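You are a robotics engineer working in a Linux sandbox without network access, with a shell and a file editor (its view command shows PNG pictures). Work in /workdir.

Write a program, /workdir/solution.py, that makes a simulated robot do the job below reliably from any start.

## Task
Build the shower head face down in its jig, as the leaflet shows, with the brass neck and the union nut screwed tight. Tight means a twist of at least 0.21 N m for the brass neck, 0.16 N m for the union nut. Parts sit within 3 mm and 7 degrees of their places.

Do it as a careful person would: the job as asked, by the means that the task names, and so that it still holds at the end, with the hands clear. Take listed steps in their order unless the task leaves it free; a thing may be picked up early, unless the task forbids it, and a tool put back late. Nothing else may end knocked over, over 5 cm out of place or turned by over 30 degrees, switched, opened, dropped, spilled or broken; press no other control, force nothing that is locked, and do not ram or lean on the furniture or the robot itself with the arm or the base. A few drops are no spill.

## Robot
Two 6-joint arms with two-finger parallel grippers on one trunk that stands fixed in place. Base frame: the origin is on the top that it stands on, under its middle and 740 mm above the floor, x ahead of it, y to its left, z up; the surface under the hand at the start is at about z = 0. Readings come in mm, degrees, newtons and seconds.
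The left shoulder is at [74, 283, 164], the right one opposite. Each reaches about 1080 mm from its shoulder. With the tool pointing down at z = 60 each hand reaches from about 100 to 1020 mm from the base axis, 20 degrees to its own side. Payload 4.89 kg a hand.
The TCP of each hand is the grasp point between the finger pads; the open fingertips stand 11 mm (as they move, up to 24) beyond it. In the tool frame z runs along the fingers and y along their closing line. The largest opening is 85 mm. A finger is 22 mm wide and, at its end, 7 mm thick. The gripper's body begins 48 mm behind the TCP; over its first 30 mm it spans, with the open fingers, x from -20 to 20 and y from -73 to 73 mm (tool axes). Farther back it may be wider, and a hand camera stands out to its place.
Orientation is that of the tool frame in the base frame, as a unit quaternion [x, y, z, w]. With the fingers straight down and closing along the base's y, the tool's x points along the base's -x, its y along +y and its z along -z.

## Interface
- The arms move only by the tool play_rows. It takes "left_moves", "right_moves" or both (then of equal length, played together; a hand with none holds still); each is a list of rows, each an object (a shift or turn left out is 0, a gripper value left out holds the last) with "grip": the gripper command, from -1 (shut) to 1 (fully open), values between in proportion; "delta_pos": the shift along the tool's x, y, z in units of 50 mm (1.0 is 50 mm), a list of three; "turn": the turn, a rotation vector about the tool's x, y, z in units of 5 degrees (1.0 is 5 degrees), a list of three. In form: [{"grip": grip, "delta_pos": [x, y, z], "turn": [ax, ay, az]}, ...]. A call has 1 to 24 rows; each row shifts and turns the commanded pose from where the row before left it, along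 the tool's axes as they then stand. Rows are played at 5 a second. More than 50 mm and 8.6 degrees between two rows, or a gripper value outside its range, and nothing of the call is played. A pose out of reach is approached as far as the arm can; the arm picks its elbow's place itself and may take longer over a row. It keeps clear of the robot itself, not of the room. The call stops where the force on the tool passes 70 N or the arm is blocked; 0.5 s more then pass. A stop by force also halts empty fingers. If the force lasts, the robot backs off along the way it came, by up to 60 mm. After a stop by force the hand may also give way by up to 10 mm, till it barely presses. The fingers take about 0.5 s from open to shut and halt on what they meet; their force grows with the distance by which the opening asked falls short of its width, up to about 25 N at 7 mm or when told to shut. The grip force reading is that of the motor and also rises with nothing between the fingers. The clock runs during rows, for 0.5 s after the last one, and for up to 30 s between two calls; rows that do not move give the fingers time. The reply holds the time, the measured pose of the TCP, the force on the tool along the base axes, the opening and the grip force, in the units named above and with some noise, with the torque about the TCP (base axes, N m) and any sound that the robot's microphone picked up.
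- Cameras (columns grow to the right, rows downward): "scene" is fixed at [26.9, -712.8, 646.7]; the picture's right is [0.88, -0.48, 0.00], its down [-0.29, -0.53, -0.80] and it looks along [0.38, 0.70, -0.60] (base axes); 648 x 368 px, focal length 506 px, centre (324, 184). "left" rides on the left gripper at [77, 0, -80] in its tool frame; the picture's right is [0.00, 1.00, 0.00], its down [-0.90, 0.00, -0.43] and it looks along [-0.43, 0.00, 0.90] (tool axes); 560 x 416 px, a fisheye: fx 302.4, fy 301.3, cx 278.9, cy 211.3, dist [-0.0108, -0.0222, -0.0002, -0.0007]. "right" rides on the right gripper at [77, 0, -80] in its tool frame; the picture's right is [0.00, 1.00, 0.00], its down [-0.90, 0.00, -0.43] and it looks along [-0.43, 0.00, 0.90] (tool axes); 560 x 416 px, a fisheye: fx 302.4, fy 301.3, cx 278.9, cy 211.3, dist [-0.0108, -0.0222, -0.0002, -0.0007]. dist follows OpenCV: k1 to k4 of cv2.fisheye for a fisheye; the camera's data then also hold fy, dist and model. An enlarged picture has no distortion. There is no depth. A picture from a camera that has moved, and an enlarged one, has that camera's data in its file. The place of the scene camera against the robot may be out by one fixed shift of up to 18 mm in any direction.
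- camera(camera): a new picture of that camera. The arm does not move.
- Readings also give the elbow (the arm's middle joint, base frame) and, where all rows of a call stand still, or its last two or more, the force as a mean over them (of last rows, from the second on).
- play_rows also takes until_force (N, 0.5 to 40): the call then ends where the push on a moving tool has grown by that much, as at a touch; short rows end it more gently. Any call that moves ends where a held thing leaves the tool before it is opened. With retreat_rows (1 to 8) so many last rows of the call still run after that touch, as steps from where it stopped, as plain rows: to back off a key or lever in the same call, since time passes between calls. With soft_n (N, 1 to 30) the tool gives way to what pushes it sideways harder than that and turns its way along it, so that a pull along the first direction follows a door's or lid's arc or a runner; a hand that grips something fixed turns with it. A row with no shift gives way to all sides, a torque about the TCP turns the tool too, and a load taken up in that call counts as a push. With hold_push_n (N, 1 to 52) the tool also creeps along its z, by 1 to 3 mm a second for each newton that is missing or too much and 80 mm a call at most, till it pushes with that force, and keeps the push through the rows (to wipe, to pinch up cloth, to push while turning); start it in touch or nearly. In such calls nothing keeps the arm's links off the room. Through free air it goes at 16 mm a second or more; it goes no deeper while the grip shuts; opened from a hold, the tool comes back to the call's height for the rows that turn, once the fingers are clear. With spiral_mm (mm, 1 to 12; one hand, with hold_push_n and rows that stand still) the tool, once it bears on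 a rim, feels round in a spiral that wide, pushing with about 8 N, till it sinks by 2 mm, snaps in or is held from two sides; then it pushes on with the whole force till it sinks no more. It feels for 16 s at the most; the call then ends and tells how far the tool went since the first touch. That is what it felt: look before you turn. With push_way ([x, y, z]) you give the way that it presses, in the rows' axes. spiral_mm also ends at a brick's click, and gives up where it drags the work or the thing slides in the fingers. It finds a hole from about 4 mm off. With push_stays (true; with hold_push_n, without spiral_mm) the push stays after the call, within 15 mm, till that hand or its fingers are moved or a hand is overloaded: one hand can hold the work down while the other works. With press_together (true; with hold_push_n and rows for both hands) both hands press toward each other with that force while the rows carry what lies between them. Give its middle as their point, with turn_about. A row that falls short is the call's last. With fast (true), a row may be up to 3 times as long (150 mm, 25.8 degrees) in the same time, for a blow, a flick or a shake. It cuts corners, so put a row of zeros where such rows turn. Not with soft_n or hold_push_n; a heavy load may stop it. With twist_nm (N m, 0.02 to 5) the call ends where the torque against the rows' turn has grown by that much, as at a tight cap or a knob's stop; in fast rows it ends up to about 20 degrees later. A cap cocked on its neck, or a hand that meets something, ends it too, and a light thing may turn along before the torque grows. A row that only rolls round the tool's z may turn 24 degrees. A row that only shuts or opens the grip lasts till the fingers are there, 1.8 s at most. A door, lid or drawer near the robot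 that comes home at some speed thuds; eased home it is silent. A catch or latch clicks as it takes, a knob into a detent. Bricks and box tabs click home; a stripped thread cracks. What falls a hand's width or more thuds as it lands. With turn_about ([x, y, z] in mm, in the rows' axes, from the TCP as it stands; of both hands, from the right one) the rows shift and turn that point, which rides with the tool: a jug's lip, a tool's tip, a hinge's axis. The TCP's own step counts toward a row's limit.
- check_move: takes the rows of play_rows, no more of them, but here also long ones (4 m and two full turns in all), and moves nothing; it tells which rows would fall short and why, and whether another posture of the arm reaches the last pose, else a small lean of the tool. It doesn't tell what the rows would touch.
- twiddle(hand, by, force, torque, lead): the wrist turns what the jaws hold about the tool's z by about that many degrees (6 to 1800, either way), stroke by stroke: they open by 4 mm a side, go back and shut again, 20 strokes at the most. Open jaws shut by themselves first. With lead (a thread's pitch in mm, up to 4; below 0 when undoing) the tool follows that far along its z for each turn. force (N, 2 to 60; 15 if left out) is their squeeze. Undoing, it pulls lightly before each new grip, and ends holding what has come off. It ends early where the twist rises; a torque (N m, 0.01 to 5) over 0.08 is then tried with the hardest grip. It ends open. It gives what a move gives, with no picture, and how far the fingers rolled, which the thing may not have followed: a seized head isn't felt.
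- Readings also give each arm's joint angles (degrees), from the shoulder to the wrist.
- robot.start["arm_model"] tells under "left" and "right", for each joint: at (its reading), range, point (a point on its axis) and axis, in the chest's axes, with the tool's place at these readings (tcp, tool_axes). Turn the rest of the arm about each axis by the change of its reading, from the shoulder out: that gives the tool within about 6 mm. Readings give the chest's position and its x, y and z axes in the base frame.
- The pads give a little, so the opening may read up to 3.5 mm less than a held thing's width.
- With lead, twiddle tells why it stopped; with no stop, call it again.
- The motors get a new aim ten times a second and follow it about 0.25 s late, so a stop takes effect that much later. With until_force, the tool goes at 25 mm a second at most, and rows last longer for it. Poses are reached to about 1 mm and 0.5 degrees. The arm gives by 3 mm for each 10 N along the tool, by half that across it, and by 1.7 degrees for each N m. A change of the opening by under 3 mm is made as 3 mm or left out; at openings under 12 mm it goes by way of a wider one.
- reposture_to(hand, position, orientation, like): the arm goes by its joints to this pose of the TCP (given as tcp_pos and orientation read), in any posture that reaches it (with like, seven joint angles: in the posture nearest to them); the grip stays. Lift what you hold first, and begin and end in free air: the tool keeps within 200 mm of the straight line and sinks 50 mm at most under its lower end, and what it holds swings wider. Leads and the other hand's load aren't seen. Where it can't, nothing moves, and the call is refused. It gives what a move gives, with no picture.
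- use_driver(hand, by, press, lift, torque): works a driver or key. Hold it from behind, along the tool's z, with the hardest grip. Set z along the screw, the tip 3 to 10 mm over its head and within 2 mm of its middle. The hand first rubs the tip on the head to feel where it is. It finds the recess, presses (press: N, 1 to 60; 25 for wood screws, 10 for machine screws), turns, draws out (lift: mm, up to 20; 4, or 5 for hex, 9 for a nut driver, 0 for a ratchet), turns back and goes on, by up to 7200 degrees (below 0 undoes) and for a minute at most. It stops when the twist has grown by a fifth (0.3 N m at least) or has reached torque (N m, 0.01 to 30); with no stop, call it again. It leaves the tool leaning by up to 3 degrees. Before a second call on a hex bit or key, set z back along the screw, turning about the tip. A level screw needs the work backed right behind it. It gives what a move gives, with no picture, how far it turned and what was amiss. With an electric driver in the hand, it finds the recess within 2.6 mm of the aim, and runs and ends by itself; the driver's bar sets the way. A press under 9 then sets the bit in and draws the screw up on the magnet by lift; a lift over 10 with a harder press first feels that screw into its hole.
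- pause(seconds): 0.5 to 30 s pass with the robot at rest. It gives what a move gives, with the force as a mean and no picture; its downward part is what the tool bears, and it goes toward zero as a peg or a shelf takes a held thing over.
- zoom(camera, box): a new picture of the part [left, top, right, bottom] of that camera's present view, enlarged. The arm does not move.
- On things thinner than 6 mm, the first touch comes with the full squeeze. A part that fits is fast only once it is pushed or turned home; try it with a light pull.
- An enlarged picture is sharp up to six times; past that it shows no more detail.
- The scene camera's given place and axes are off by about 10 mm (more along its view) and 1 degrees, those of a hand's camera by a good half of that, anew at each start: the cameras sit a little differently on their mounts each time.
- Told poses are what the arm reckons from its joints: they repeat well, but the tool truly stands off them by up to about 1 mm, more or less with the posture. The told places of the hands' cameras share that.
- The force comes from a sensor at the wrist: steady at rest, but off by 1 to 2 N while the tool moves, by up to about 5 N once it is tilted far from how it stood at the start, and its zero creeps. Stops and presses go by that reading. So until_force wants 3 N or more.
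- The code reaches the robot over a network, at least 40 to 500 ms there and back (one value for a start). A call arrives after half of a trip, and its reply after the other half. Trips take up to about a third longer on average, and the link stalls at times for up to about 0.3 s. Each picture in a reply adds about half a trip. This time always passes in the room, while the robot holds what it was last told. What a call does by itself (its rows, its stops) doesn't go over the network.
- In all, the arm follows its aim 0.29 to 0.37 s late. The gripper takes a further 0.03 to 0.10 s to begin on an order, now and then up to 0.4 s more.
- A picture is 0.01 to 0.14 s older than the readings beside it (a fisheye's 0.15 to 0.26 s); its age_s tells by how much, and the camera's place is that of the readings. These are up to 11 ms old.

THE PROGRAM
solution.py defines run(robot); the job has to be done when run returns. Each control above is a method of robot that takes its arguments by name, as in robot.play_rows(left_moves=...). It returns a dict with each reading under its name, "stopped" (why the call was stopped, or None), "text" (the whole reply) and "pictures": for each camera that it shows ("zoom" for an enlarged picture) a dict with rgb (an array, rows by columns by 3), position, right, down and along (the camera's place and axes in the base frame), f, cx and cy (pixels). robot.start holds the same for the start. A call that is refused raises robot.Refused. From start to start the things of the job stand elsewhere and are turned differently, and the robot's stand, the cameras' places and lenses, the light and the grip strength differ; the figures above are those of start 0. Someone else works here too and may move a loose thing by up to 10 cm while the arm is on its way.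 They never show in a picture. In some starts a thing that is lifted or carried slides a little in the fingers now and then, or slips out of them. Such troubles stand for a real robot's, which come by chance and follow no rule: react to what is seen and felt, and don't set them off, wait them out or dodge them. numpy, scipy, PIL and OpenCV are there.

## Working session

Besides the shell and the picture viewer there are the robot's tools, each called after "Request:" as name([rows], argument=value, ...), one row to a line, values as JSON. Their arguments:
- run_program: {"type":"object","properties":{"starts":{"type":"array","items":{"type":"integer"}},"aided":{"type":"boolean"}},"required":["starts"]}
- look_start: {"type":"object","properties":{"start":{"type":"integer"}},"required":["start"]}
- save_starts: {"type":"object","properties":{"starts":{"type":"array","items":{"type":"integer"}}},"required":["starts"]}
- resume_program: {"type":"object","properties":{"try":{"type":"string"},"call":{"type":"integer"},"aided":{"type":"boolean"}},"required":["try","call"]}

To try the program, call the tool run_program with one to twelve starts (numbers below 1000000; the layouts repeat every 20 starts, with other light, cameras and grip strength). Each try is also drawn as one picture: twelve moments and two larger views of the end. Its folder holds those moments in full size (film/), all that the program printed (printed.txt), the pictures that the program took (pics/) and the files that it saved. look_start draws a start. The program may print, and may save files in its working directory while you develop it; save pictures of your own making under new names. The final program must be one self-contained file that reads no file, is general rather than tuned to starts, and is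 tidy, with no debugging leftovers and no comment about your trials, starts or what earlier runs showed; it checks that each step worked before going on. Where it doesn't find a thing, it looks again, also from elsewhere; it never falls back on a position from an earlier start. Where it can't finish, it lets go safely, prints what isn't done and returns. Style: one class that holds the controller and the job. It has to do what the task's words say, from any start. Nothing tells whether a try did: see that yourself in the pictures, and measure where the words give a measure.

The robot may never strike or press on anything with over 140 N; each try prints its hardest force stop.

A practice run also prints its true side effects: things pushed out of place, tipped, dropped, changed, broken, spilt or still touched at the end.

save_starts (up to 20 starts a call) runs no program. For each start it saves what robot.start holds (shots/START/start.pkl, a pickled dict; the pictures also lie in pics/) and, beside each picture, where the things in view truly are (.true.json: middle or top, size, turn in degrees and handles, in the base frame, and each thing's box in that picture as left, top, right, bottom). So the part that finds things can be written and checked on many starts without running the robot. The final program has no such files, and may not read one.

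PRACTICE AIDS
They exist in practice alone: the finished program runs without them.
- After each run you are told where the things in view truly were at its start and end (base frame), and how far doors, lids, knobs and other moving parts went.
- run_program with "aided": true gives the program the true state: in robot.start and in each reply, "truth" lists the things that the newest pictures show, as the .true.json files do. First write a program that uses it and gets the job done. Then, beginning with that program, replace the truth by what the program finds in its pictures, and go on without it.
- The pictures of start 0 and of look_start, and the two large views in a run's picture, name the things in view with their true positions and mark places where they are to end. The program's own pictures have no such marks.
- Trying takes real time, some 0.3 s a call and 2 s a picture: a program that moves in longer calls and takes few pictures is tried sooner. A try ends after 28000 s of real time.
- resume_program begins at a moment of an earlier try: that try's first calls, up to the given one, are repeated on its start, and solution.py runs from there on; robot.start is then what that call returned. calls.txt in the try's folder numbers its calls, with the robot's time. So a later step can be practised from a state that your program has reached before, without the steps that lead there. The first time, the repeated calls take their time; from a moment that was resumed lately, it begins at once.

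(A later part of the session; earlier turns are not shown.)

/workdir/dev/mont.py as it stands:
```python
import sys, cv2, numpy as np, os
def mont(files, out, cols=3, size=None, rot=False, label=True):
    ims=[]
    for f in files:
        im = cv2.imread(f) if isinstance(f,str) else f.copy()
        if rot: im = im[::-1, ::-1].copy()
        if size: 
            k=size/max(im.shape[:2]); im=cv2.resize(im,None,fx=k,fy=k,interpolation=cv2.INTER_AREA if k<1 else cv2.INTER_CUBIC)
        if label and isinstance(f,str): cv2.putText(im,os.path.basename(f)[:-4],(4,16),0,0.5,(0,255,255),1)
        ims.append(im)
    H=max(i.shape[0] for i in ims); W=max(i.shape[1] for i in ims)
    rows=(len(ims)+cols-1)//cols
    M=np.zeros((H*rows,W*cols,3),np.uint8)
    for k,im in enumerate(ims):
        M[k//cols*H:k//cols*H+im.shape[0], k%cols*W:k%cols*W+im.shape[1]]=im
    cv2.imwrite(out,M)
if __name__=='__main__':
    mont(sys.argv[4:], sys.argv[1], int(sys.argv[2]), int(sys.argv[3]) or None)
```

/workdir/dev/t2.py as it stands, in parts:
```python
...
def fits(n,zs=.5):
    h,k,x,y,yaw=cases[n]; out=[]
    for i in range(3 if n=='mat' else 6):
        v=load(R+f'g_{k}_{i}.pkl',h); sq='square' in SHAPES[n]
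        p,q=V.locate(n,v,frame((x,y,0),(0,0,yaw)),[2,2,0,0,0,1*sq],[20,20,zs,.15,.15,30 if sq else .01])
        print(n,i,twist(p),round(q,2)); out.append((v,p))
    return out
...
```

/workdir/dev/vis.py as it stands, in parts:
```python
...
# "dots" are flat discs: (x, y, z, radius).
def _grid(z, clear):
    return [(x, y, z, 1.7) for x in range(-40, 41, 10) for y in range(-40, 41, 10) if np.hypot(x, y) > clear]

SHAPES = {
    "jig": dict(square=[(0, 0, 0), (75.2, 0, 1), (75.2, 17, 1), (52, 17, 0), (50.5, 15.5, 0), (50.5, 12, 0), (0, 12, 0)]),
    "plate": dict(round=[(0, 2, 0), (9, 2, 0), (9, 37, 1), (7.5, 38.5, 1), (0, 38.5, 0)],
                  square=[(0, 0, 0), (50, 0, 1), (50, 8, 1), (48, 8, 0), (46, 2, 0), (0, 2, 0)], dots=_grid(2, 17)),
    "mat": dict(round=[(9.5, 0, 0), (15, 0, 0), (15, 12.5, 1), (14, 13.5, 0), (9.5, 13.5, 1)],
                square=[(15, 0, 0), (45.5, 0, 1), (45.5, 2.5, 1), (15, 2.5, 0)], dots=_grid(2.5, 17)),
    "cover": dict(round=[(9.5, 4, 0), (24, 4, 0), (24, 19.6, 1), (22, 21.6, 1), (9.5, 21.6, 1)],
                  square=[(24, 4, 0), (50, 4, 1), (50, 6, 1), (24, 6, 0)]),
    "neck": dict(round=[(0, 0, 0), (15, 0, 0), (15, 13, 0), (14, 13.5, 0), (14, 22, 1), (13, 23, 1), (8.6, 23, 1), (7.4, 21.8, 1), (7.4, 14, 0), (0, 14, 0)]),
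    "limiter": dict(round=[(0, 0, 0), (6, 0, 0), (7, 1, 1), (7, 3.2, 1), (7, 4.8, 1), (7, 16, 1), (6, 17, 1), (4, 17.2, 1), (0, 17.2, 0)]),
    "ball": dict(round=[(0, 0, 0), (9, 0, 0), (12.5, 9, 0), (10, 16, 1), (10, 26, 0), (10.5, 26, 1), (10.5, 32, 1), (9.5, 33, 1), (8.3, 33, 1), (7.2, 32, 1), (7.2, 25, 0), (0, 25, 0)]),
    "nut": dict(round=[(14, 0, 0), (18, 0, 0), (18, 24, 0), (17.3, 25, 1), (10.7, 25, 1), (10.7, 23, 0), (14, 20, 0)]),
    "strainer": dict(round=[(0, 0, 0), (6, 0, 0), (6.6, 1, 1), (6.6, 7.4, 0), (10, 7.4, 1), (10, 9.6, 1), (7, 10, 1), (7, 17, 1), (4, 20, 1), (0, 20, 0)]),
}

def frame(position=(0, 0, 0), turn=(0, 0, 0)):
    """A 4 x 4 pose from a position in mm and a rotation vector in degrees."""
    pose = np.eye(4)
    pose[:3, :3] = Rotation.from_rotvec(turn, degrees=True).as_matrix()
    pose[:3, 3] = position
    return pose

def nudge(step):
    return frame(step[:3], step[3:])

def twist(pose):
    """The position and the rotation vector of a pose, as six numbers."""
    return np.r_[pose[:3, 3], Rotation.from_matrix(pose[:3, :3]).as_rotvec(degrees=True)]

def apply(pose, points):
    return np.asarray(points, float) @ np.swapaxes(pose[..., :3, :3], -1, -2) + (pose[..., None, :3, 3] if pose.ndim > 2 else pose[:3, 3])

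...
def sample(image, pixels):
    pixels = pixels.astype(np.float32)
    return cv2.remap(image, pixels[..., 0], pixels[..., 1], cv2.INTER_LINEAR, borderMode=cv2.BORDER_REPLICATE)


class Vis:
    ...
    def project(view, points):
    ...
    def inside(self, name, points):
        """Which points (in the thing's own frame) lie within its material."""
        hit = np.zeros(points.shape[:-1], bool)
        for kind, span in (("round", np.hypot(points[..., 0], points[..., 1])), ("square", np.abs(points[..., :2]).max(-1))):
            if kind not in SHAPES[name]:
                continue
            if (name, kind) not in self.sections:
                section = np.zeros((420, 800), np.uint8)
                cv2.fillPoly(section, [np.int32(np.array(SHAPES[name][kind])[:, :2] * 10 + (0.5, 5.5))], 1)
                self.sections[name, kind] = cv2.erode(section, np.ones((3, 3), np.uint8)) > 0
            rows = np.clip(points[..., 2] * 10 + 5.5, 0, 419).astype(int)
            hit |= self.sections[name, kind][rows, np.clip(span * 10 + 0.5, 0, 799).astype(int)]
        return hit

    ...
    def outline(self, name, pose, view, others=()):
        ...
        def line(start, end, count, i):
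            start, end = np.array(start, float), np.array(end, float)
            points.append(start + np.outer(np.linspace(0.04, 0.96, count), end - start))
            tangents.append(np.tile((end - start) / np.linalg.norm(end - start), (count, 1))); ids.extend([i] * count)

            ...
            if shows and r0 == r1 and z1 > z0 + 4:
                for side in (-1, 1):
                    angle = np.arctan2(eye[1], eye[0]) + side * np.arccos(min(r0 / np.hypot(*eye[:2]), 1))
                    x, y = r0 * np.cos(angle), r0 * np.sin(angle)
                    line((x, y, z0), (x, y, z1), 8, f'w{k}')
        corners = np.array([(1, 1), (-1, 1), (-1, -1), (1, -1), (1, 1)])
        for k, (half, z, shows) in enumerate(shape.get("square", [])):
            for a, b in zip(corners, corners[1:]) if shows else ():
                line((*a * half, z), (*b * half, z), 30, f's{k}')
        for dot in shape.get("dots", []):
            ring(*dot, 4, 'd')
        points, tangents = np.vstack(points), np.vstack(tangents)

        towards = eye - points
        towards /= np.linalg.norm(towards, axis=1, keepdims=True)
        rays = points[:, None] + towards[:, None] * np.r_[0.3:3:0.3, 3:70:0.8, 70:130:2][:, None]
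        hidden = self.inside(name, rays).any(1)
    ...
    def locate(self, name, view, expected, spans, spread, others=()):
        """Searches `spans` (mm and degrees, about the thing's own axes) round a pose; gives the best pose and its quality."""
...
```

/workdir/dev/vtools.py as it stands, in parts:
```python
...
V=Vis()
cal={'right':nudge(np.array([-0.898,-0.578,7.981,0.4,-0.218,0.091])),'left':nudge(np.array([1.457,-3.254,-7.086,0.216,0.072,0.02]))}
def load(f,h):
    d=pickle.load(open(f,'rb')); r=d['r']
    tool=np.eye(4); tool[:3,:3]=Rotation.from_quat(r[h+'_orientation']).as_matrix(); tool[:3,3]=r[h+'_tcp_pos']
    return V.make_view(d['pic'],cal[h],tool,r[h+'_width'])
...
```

View /workdir/tmp/m.png

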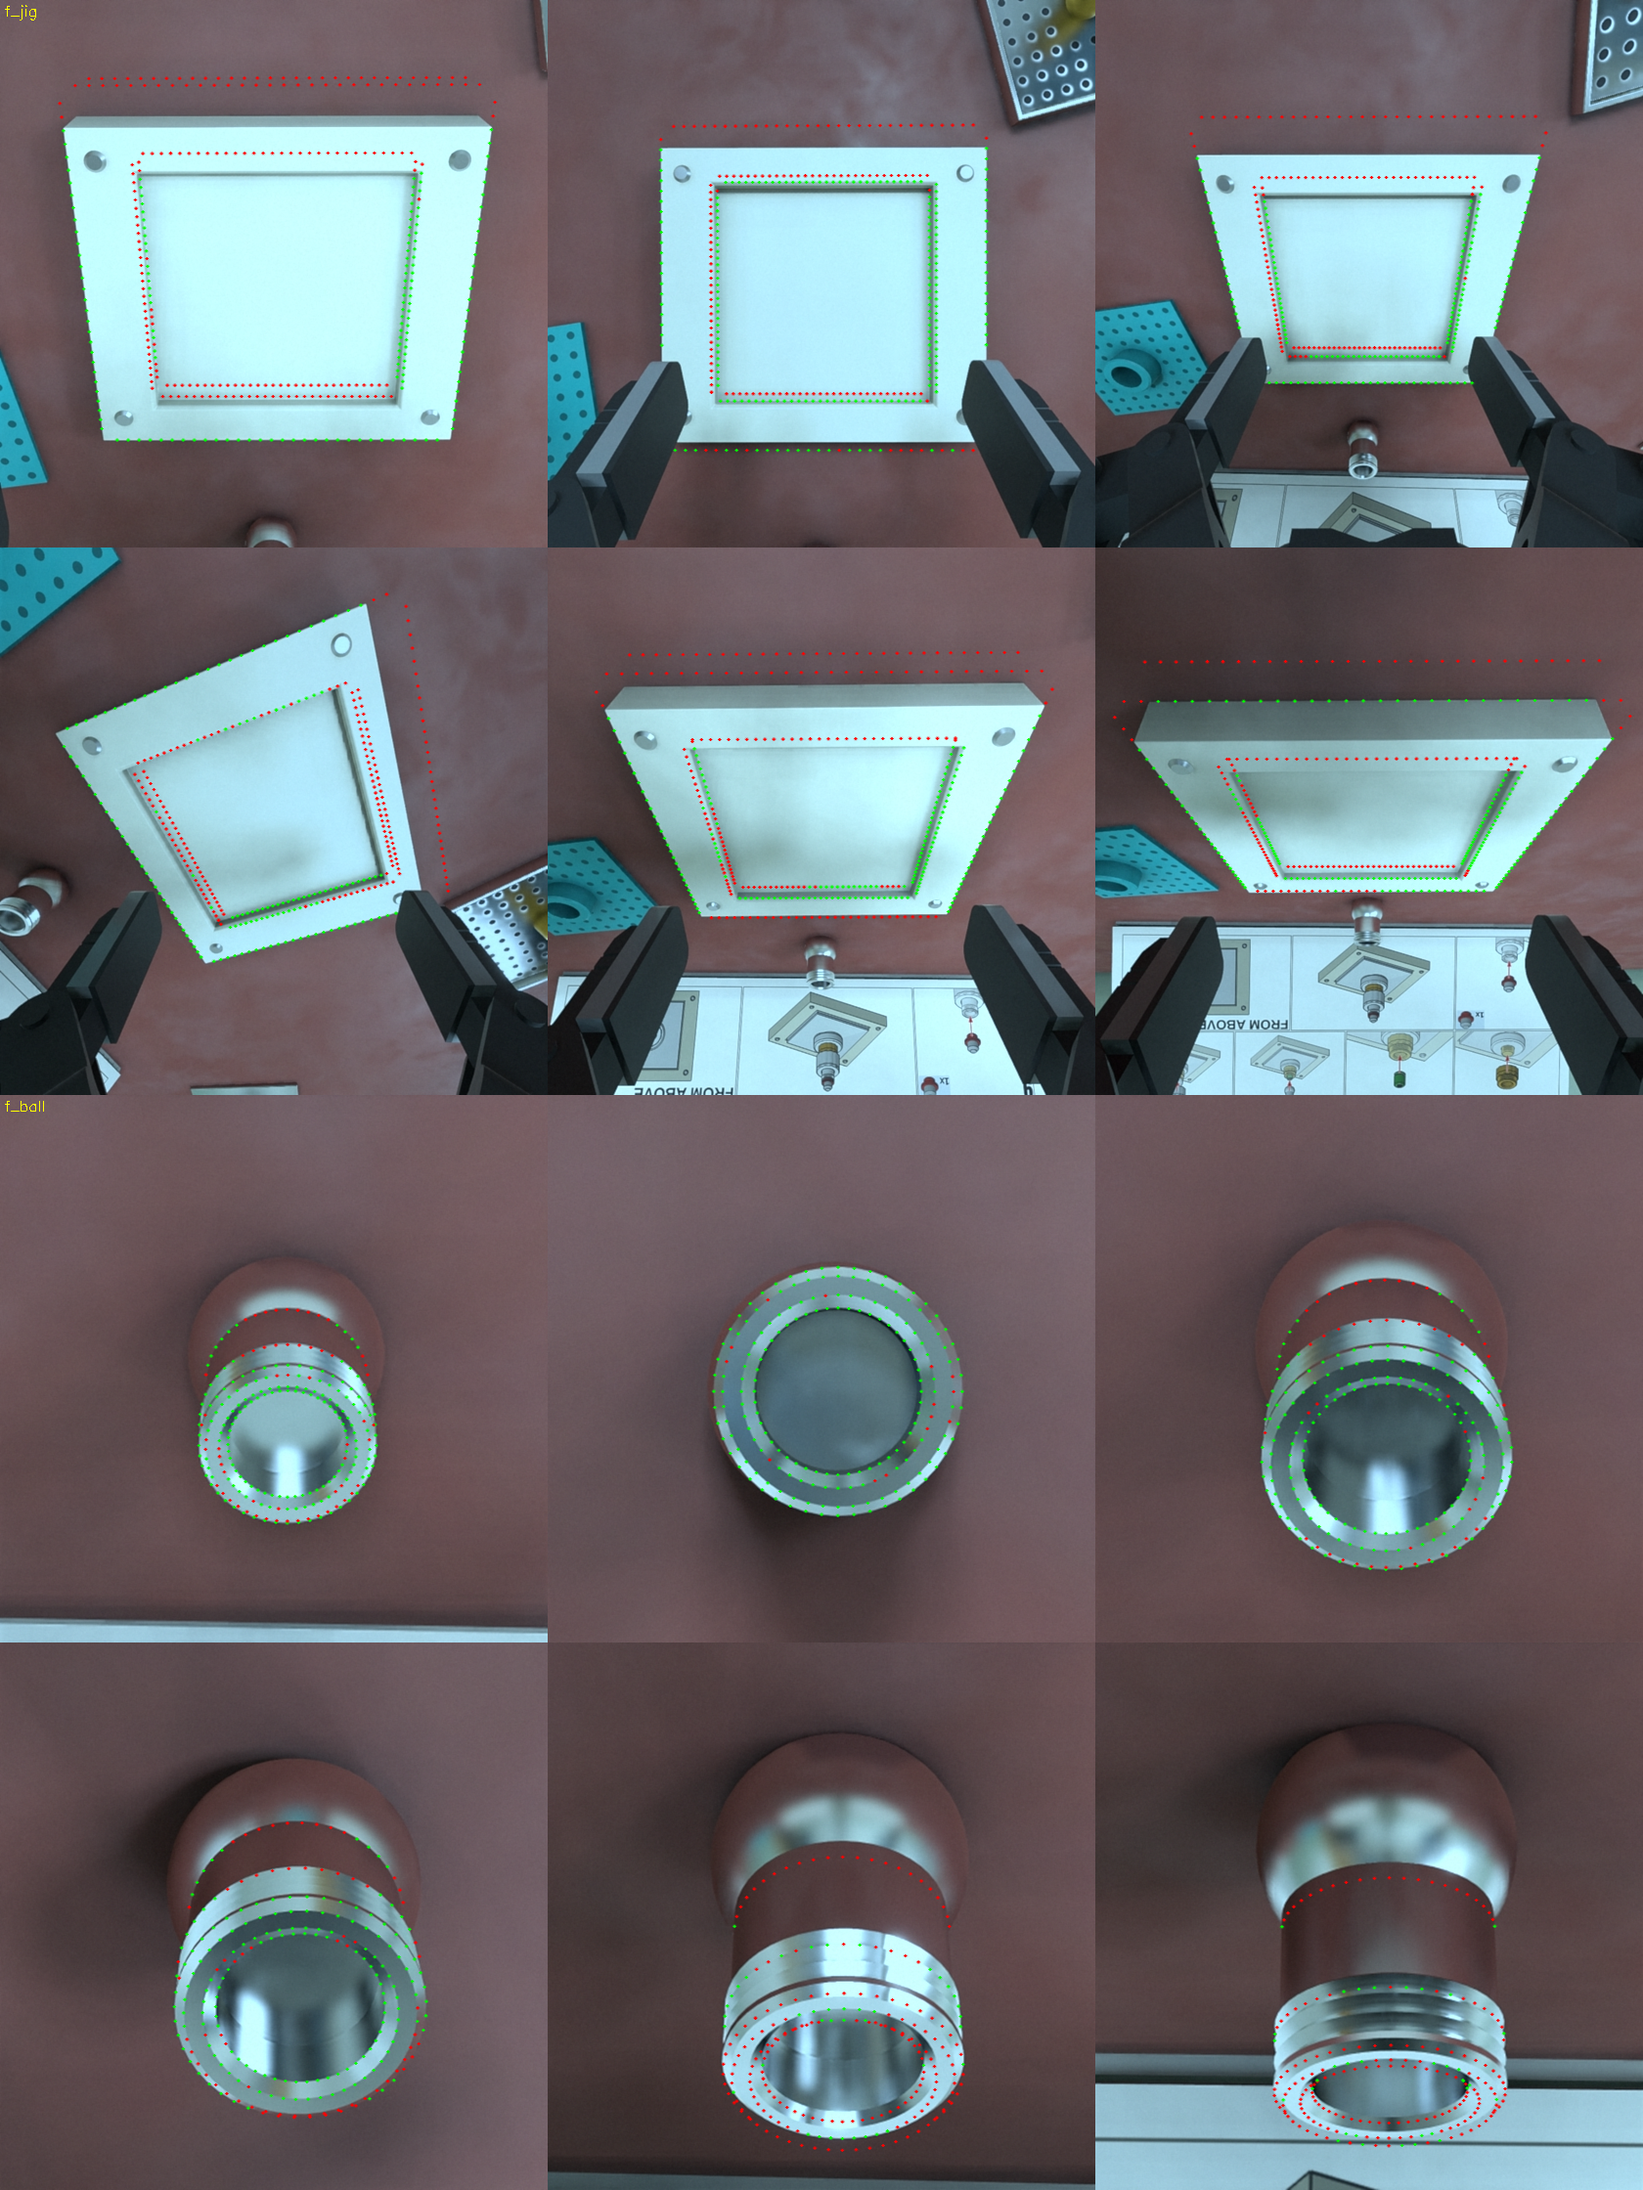

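```bash
cd /workdir && ls runs/004_start0/*.pkl runs/005_start0/*.pkl runs/006_start0/*.pkl | tr '\n' ' '; cat > dev/t5.py <<'E'
from vtools import *
def ortho(v,c,z,half=100,k=3):
    g=np.arange(-half*k,half*k)/k
    X,Y=np.meshgrid(g,g)
    P=np.dstack([c[0]-Y,c[1]-X,np.full_like(X,z)])
    im=sample(v['rgb'],V.project(v,P)).astype(np.uint8)[...,::-1].copy()
    for h in (75,50.5): cv2.rectangle(im,(int((half-h)*k),)*2,(int((half+h)*k),)*2,(0,0,255),1)
    return im
if __name__=='__main__':
    ims=[]
    for f in sys.argv[1:]:
        v=load(f,'right'); print(f,v['rgb'].shape,v['focal'],v['centre'])
        ims.append(ortho(v,(323.3,-.4),17))
    mont(ims,'tmp/m.png',3)
E
python3 dev/t5.py runs/010_start0/g_jig_{0,1,3}.pkl
```

```text
runs/004_start0/jig.pkl runs/004_start0/leaf.pkl runs/004_start0/leaf0.pkl runs/004_start0/leaf1.pkl runs/004_start0/leaf2.pkl runs/004_start0/leaf3.pkl runs/004_start0/leaf4.pkl runs/004_start0/leaf5.pkl runs/004_start0/leaf6.pkl runs/004_start0/leaf7.pkl runs/004_start0/leaf8.pkl runs/004_start0/leaf_b.pkl runs/004_start0/over.pkl runs/004_start0/s_bras.pkl runs/004_start0/s_chro.pkl runs/004_start0/s_flow.pkl runs/004_start0/s_inle.pkl runs/004_start0/s_nozz.pkl runs/004_start0/s_spra.pkl runs/004_start0/s_swiv.pkl runs/004_start0/s_unio.pkl runs/004_start0/scene.pkl runs/004_start0/side1.pkl runs/004_start0/side2.pkl runs/004_start0/v_bras.pkl runs/004_start0/v_chro.pkl runs/004_start0/v_flow.pkl runs/004_start0/v_inle.pkl runs/004_start0/v_nozz.pkl runs/004_start0/v_spra.pkl runs/004_start0/v_unio.pkl runs/004_start0/w_chro.pkl runs/004_start0/w_spra.pkl runs/004_start0/w_unio.pkl runs/004_start0/z_bras.pkl runs/004_start0/z_chro.pkl runs/004_start0/z_flow.pkl runs/004_start0/z_inle.pkl runs/004_start0/z_nozz.pkl runs/004_start0/z_spra.pkl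 runs/004_start0/z_unio.pkl runs/005_start0/grip-0.3.pkl runs/005_start0/grip-0.6.pkl runs/005_start0/grip-0.8.pkl runs/005_start0/grip-1.pkl runs/005_start0/grip0.5.pkl runs/005_start0/grip0.pkl runs/005_start0/grip1.pkl runs/005_start0/left_f0.pkl runs/005_start0/left_f1.pkl runs/005_start0/left_f2.pkl runs/005_start0/left_f3.pkl runs/005_start0/left_f4.pkl runs/005_start0/left_f5.pkl runs/005_start0/left_f6.pkl runs/005_start0/left_f7.pkl runs/005_start0/left_f8.pkl runs/005_start0/left_z0.pkl runs/005_start0/left_z1.pkl runs/005_start0/left_z2.pkl runs/005_start0/left_z3.pkl runs/005_start0/left_z4.pkl runs/005_start0/left_z5.pkl runs/005_start0/left_z6.pkl runs/005_start0/left_z7.pkl runs/005_start0/left_z8.pkl runs/005_start0/right_f0.pkl runs/005_start0/right_f1.pkl runs/005_start0/right_f2.pkl runs/005_start0/right_f3.pkl runs/005_start0/right_f4.pkl runs/005_start0/right_f5.pkl runs/005_start0/right_f6.pkl runs/005_start0/right_f7.pkl runs/005_start0/right_f8.pkl runs/005_start0/right_z0.pkl runs/005_start0/right_z1.pkl runs/005_start0/right_z2.pkl runs/005_start0/right_z3.pkl runs/005_start0/right_z4.pkl runs/005_start0/right_z5.pkl runs/005_start0/right_z6.pkl runs/005_start0/right_z7.pkl runs/005_start0/right_z8.pkl runs/006_start0/f_done_chro.pkl runs/006_start0/f_done_nozz.pkl runs/006_start0/f_done_spra.pkl runs/006_start0/f_held_bras.pkl runs/006_start0/f_held_chro.pkl runs/006_start0/f_held_nozz.pkl runs/006_start0/f_held_spra.pkl runs/006_start0/f_in_bras.pkl runs/006_start0/f_in_chro.pkl runs/006_start0/f_in_nozz.pkl runs/006_start0/f_in_spra.pkl runs/006_start0/f_over_chro.pkl runs/006_start0/f_over_nozz.pkl runs/006_start0/f_over_spra.pkl runs/006_start0/z_done_chro.pkl runs/006_start0/z_done_nozz.pkl runs/006_start0/z_done_spra.pkl runs/006_start0/z_held_bras.pkl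 runs/006_start0/z_held_chro.pkl runs/006_start0/z_held_nozz.pkl runs/006_start0/z_held_spra.pkl runs/006_start0/z_in_bras.pkl runs/006_start0/z_in_chro.pkl runs/006_start0/z_in_nozz.pkl runs/006_start0/z_in_spra.pkl runs/006_start0/z_over_chro.pkl runs/006_start0/z_over_nozz.pkl runs/006_start0/z_over_spra.pkl runs/010_start0/g_jig_0.pkl (560, 560, 3) [727.9 727.9] [276.5 285. ]
runs/010_start0/g_jig_1.pkl (560, 560, 3) [364.1 364.1] [277.3 284.9]
runs/010_start0/g_jig_3.pkl (560, 560, 3) [310.8 310.8] [279.6 279.3]
```

View /workdir/tmp/m.png

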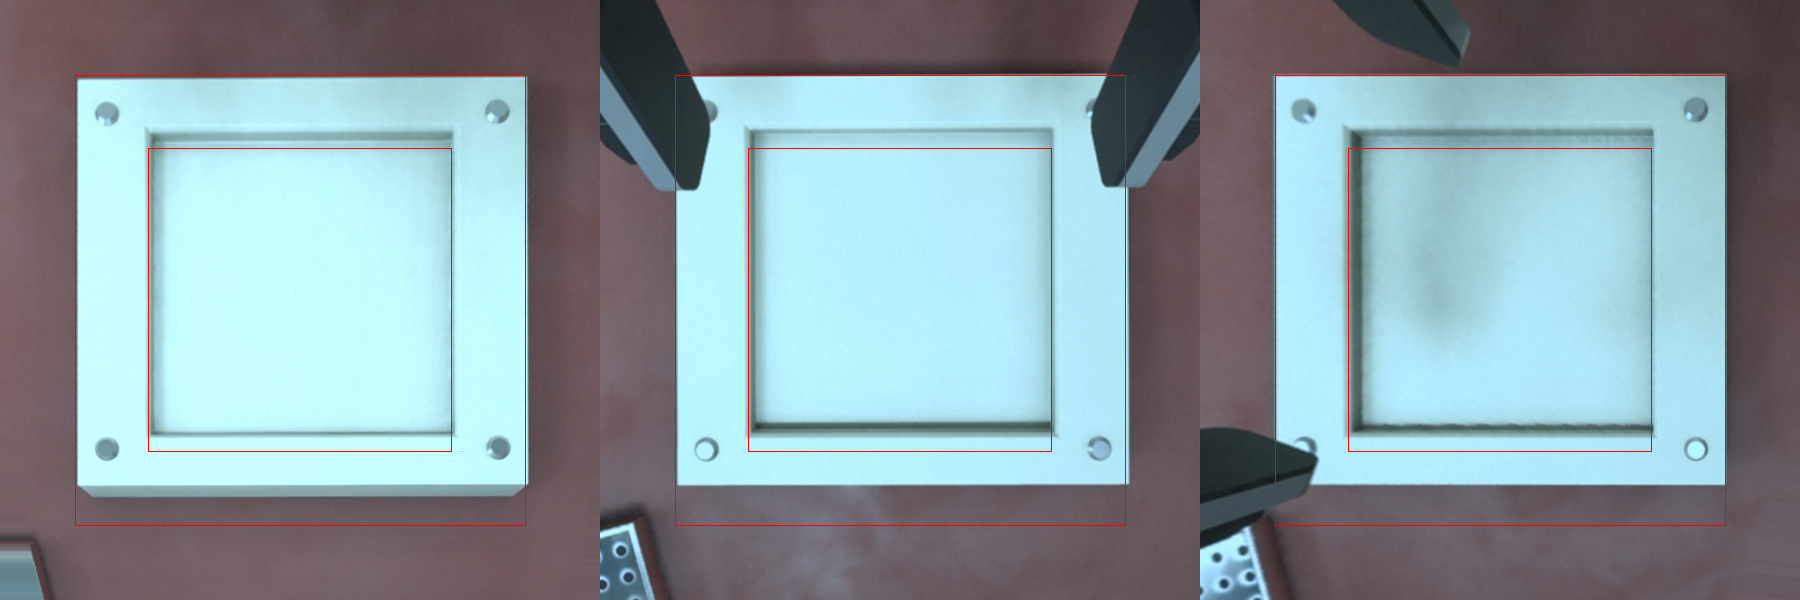

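```bash
cd /workdir && python3 dev/t5.py runs/004_start0/jig.pkl runs/005_start0/right_z{0,1,2,4,6}.pkl; cat dev/cal2.py | head -60; cat dev/e5.py
```

```text
runs/004_start0/jig.pkl (416, 560, 3) [302.4 301.3] [278.9 211.3]
runs/005_start0/right_z0.pkl (560, 560, 3) [702.6 702.6] [279.5 419.6]
runs/005_start0/right_z1.pkl (560, 560, 3) [452.8 452.8] [279.6 303.5]
runs/005_start0/right_z2.pkl (560, 560, 3) [449.3 449.3] [283.  306.8]
runs/005_start0/right_z4.pkl (560, 560, 3) [649.8 649.8] [413.2 369. ]
runs/005_start0/right_z6.pkl (560, 560, 3) [454.5 454.5] [281.8 299. ]
from cal1 import *
np.set_printoptions(suppress=True, linewidth=160)
for h in ['right','left']:
    pics=[pickle.load(open(f,'rb'))['pic'] for f in sorted(glob.glob(f'runs/005_start0/{h}_z*.pkl'))]
    n=len(pics)
    for sig,usef,usez in ((1e-3,0,0),(0.2,0,0),(0.2,1,0),(0.2,0,1)):
      x=np.r_[np.zeros(7),323,-1,0,75,17,0,np.zeros(3*n)]
      def cam(p,x,i):
          c=corrected(p,x[:7]); c['position']=c['position']+x[13+3*i:16+3*i]*sig; return c
      for w in (30,20,10,5,3,3):
        M=[]
        for i,p in enumerate(pics):
            c=cam(p,x,i); P,N,L=jig_pts(x[7:13],c['position']); M.append((L,)+measure(c,P,N,w))
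        def res(x,split=False):
            r=[]
            for i,(p,(L,q,n,ok)) in enumerate(zip(pics,M)):
                c=cam(p,x,i); P,_,_=jig_pts(x[7:13],None,L)
                r.append(np.sum((project(c,P)-q)*n,1)[ok])
            if split: return r
            return np.concatenate(r+[x[:3]/10,x[3:6]/2,[x[6]*(10 if usef else 1e5)],[x[12]*(0.1 if usez else 1e3)],x[13:]*0.7])
        x=least_squares(res,x,loss='soft_l1',f_scale=0.3 if w>3 else 0.5).x
      print(h,sig,np.round(x[:13],3)); print('  ',[round(float(np.median(np.abs(r))),2) for r in res(x,True)])
      if sig>.1 and not usef and not usez: print(np.round(x[13:].reshape(-1,3).T*sig,2)); np.save(f'tmp/cal_{h}.npy',x[:7])
def run(robot):
    b = C(robot)
    J = np.array([323.3, -0.4, 0])
    b.mv('right', [450, -300, 300], DOWN)
    b.mv('left', [400, 346, 250], DOWN)
    def pick(h, n, z, w, yaw):
        R = rz(yaw) @ DOWN
        for k in range(3):
            c = b.truth[n]['centre']
            b.mv(h, [c[0], c[1], 130], R, grip=(w+24)/42.5-1)
            b.cam(h, 'x'); c = b.truth[n]['centre']
            b.mv(h, [c[0], c[1], z], R)
            b.grip(h, 0)
            b.mv(h, [c[0], c[1], z+20], R)
            b.mv(h, [c[0], c[1], z+60], R)
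            b.shot(h, [c[0], c[1], 75], 60 if n in ('spray plate', 'nozzle mat', 'chrome cover') else 28, 'held_'+n[:4]); b.tr(n)
            if abs(b.truth[n]['foot_top_z'][0]-60) < 3: return
            b.mv(h, [c[0], c[1], z-5], step=4, until_force=4, tag='back')
            b.grip(h, w+24)
    def put(h, n, z, w, force=8, rel=True):
        b.mv(h, list(b.cmd[h][0][:2])+[170])
        b.mv(h, J+[0, 0, 170], DOWN)
        b.mv(h, J+[0, 0, z+3], DOWN)
        b.shot(h, J+[0, 0, z-15], 60, 'over_'+n[:4]); b.tr(n)
        b.mv(h, J+[0, 0, z-45], step=2, until_force=4, tag='touch')
        b.push(h, force)
        b.shot(h, J+[0, 0, z-15], 60, 'in_'+n[:4]); b.tr(n)
        if not rel: return
        b.grip(h, w+16)
        b.mv(h, J+[0, 0, 130], DOWN)
        b.shot(h, J+[0, 0, 30], 80, 'done_'+n[:4]); b.tr(n)
    pick('left', 'spray plate', 36, 18, 15)
    put('left', 'spray plate', 36+17, 18)
    b.mv('left', [400, 300, 200], DOWN)
    pick('right', 'nozzle mat', 28, 30, 9)
    put('right', 'nozzle mat', 28+52, 30)
    b.mv('right', [400, -300, 200], DOWN)
    pick('left', 'chrome cover', 31, 48, -16)
    put('left', 'chrome cover', 31+52, 48)
    b.mv('left', [400, 300, 200], DOWN)
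    pick('right', 'brass neck', 26, 32, 0)
    put('right', 'brass neck', 26+52, 32, rel=False)
```

View /workdir/tmp/m.png

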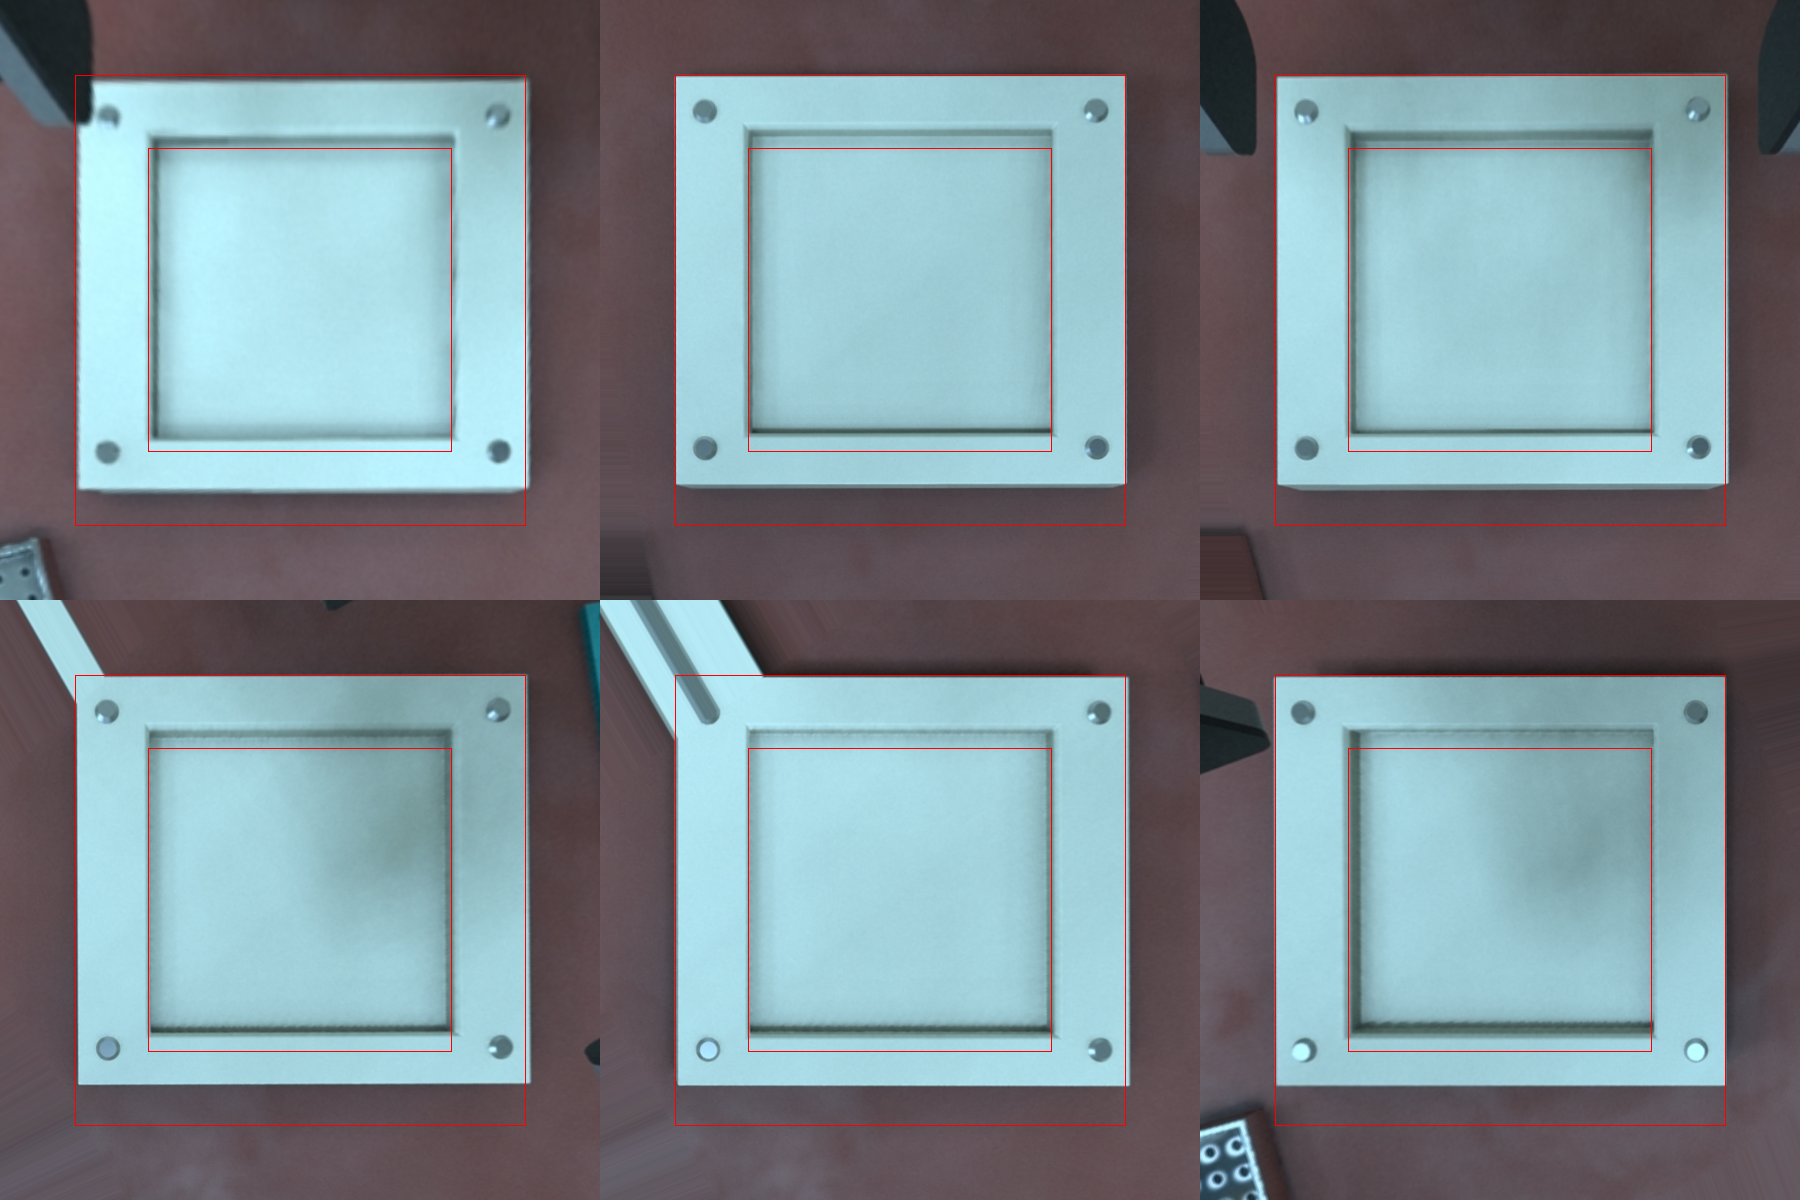

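```bash
cd /workdir
python3 - <<'E'
import re
s=open('dev/vis.py').read()
a=s.index('SHAPES = {'); b=s.index('def frame')
s=s[:a]+'''SHAPES = {
    "jig": dict(square=[(0, 0, 0), (68.2, 0, 1), (68.2, 17, 1), (0, 17, 0)], longer=7.0),
    "plate": dict(round=[(0, 3, 0), (9, 3, 0), (9, 37, 1), (7.6, 38.5, 1), (0, 38.5, 0)],
                  square=[(0, 0, 0), (50, 0, 0), (50, 7.6, 1), (47.7, 7.6, 1), (46, 3, 0), (0, 3, 0)], dots=_grid(3.2, 1.75)),
    "mat": dict(round=[(9.5, 0, 0), (15, 0, 0), (15, 12.5, 1), (14, 13.5, 0), (9.5, 13.5, 1)],
                square=[(15, 0, 0), (45.6, 0, 0), (45.6, 3, 1), (15, 3, 0)], dots=_grid(3.1, 1.9)),
    "cover": dict(round=[(9.5, 0, 0), (24, 0, 0), (24, 19.6, 1), (22, 21.6, 1), (9.5, 21.6, 1)],
                  square=[(24, 0, 0), (50, 0, 0), (50, 2, 1), (24, 2, 0)]),
    "neck": dict(round=[(0, 0, 0), (15, 0, 0), (15, 13, 0), (13.9, 13.5, 0), (13.9, 22, 1), (12.9, 23, 1), (8.6, 23, 1), (7.4, 21.8, 1), (7.4, 14, 0), (0, 14, 0)]),
    "limiter": dict(round=[(0, 0, 0), (6, 0, 0), (7, 1, 1), (7, 3.2, 1), (7, 4.8, 1), (7, 16, 1), (6, 17, 1), (4, 17.2, 1), (0, 17.2, 0)]),
    "ball": dict(round=[(0, 0, 0), (9, 0, 0), (12.5, 9, 0), (10, 15.5, 1), (10, 26.5, 0), (10.4, 26.7, 1), (10.4, 32.1, 1), (9.5, 33, 1), (8.1, 33, 1), (7, 31.8, 1), (7, 24.5, 0), (0, 24.5, 0)]),
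    "nut": dict(round=[(14, 0, 0), (18, 0, 0), (18, 24, 0), (17.9, 25, 1), (11, 25, 1), (11, 23, 0), (14, 20, 0)]),
    "strainer": dict(round=[(0, 0, 0), (6, 0, 0), (6.6, 1, 1), (6.6, 7.4, 0), (10, 7.4, 1), (10, 9.6, 1), (7, 10, 1), (7, 17, 1), (4, 20, 1), (0, 20, 0)]),
}

'''+s[b:]
s=s.replace('''def _grid(z, clear):
    return [(x, y, z, 1.7) for x in range(-40, 41, 10) for y in range(-40, 41, 10) if np.hypot(x, y) > clear]''','''def _grid(z, radius):
    return [(x, y, z, radius) for x in range(-40, 41, 10) for y in range(-40, 41, 10) if np.hypot(x, y) > 17]''')
s=s.replace('''("square", np.abs(points[..., :2]).max(-1))):''','''("square", (np.abs(points[..., :2]) - (0, SHAPES[name].get("longer", 0))).max(-1))):''')
s=s.replace('''                line((*a * half, z), (*b * half, z), 30, f's{k}')''','''                size = half, half + shape.get("longer", 0)
                line((*a * size, z), (*b * size, z), 30, f's{k}')''')
open('dev/vis.py','w').write(s)
E
cat > dev/t6.py <<'E'
from vtools import *
import vtools
from scipy.optimize import least_squares
for h in ('right','left'):
    vtools.cal[h]=np.eye(4)
    fs=sorted(glob.glob(f'runs/005_start0/{h}_z*.pkl'))+(sorted(glob.glob('runs/010_start0/g_jig*.pkl')) if h=='right' else [])
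    views=[load(f,h) for f in fs]; fits=[]
    for v in views:
        p,q=V.locate('jig',v,frame((330,0,0)),[8,8,8,0,0,0],[20,20,20,2,2,5]); fits.append(p); print(twist(p),round(q,2))
    C=np.array([(68.2*a,75.2*b,17) for a in(-1,1) for b in(-1,1)])
    def solve(idx):
        def res(x):
            r=[]
            for i in idx:
                v=views[i]; sc=np.linalg.norm(fits[i][:3,3]-v['told'][:3,3])/v['focal'][0]
                r.append(sc*(V.project({**v,'pose':v['told']@nudge(x[:6])},apply(frame((330,0,0))@nudge(x[6:]),C))-V.project(v,apply(fits[i],C))).ravel()/.5)
            return np.concatenate(r+[x/[5,5,8,.6,.6,.6,50,50,.7,.15,.15,20]])
        s=least_squares(res,np.zeros(12)); return s.x, np.sqrt(np.mean(s.fun[:-12]**2))*.5
    print(h,*solve(range(len(views))))
    for idx in ([0,1,2],[1,3,5],[2,4,6],[0,3,6,7],[1,4,7,8]): print(idx,*solve(idx))
    for v in views: print(twist(v['tool']@frame(turn=(0,180,0))))
E
python3 dev/t6.py
```

```text
[329.21   1.44   7.84   0.05  -0.32   0.26] 0.98
[328.59   0.62   8.    -0.12  -0.34   0.29] 0.97
[330.77   1.01   8.    -0.36  -0.04   0.38] 0.99
[332.03  -0.8    7.93  -0.28   0.27   0.29] 0.99
[330.76   0.43   7.88  -0.34  -0.03   0.14] 0.99
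[327.84  -1.3    8.03   0.13  -0.23   0.19] 0.99
[328.69  -2.39   7.91   0.26  -0.     0.19] 0.99
[330.62   1.53   8.31   0.01  -0.33   0.33] 0.92
[328.88   0.97   8.26  -0.12  -0.35   0.29] 0.97
[328.82   0.99   7.77  -0.18  -0.12   0.26] 0.97
[331.82   0.59   8.24   0.    -0.4    0.32] 0.99
[328.32   0.4    8.21  -0.25  -0.36   0.27] 0.99
[328.06  -1.66   8.03   0.2   -0.19   0.17] 0.99
[326.26   0.7    7.23  -0.33  -0.3    0.32] 0.96
[324.98   0.65   5.89  -0.32  -0.37   0.18] 0.91
right [-1.17 -1.21  7.23  0.26 -0.14  0.14 -0.1  -0.95  0.65 -0.15 -0.03  0.1 ] 0.24757531064543445
[0, 1, 2] [-0.83 -0.98  7.62  0.36 -0.27 -0.1  -0.12 -1.    0.05 -0.09  0.05  0.33] 0.18614607346087197
[1, 3, 5] [-1.9  -1.25  7.73  0.29  0.06  0.07 -0.1  -1.07  0.07 -0.02 -0.    0.23] 0.07562197447542969
[2, 4, 6] [-1.96 -1.35  7.61  0.3   0.08  0.1  -0.13 -0.85  0.07 -0.02  0.    0.18] 0.15202818570253065
[0, 3, 6, 7] [-1.94 -1.55  7.71  0.25  0.03 -0.23 -0.09 -0.66  0.   -0.01 -0.01  0.51] 0.1527869302459994
[1, 4, 7, 8] [-1.79 -1.1   7.71  0.33  0.06  0.23 -0.01 -0.87  0.02 -0.02 -0.02  0.07] 0.12490726814002186
[316.3   -3.5  199.8   -0.23   0.11   0.  ]
[316.2   -4.   109.8    0.23  -0.    -0.  ]
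[316.3   -4.1  109.8    0.24  -0.24 -60.  ]
[ 316.5    -4.    109.7    -0.     -0.   -120.25]
[346.2   26.2  180.1    0.12  -0.   -59.59]
[314.9   -3.5  110.    -0.12   0.24  59.9 ]
[316.    -3.8  109.8   -0.13   0.13 110.04]
[276.2   -4.8  130.3   -5.24  19.44  29.57]
[266.8   -3.8  130.2    0.11   0.23  -0.23]
[277.3   -0.8  192.6   -0.11  -0.34   0.11]
[358.1   -0.5   84.4   -0.12  24.96   0.12]
[336.1   -0.9   70.4    0.    -0.     0.11]
[326.1    7.1   79.3    0.    -0.12  70.3 ]
[298.    -0.6   88.6    0.12 -20.15  -0.23]
[271.5   -0.4   84.8   -0.   -35.17  -0.12]
[337.78  -2.28  -4.57  -0.25  -0.17   0.01] 0.99
[337.22  -1.83  -4.34  -0.11  -0.25  -0.01] 0.95
[335.2    4.88  -4.84   0.16  -0.2   -0.08] 0.99
[328.76   6.61  -4.6    0.33   0.02  -0.02] 0.99
[335.04   5.21  -4.76   0.16  -0.25   0.1 ] 0.99
[332.31  -6.57  -4.46  -0.11   0.04   0.11] 0.99
[326.75  -5.48  -5.    -0.04   0.18   0.09] 0.99
[333.92  -3.9   -6.78  -0.09  -0.07  -0.03] 0.9
[337.29  -1.59  -4.57   0.01  -0.22   0.05] 0.98
left [ 1.22 -3.12 -7.01  0.23  0.13 -0.05  0.5   0.02 -0.05  0.05  0.04  0.12] 0.25223493686588344
[0, 1, 2] [ 0.71 -3.17 -7.13  0.28  0.2   0.08  0.42 -0.41 -0.02  0.    0.03 -0.03] 0.12667610799956722
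[1, 3, 5] [ 1.44 -3.2  -6.84  0.23  0.1   0.01  0.56 -0.   -0.02  0.02  0.01  0.06] 0.09092300815402958
[2, 4, 6] [ 1.07 -3.19 -7.13  0.16  0.16 -0.27  0.43  0.16 -0.02  0.03  0.01  0.36] 0.13425968450300754
[0, 3, 6, 7] [ 1.15 -3.06 -7.16  0.24  0.18  0.11  0.67  0.01 -0.04  0.05  0.03 -0.04] 0.1737736958919679
[1, 4, 7, 8] [ 1.71 -4.26 -7.32  0.09 -0.07  0.21 -0.09 -0.36  0.06  0.01 -0.04 -0.18] 0.10361877390477497
[316.3   -4.5  199.8    0.11  -0.    -0.  ]
[315.9   -3.8  110.5   -0.11  -0.     0.  ]
[315.9   -3.8  109.4   -0.12  -0.24  60.1 ]
[316.1   -3.6  109.9    0.     0.14 120.25]
[346.6   26.1  180.3   -0.12   0.24  59.59]
[316.2   -3.8  109.6   -0.     0.48 -59.75]
[ 316.3    -3.8   110.6     0.13   -0.27 -110.2 ]
[275.9   -4.1  130.2    5.59  19.33 -29.35]
[266.2   -4.5  130.2   -0.11   0.11  -0.23]
```

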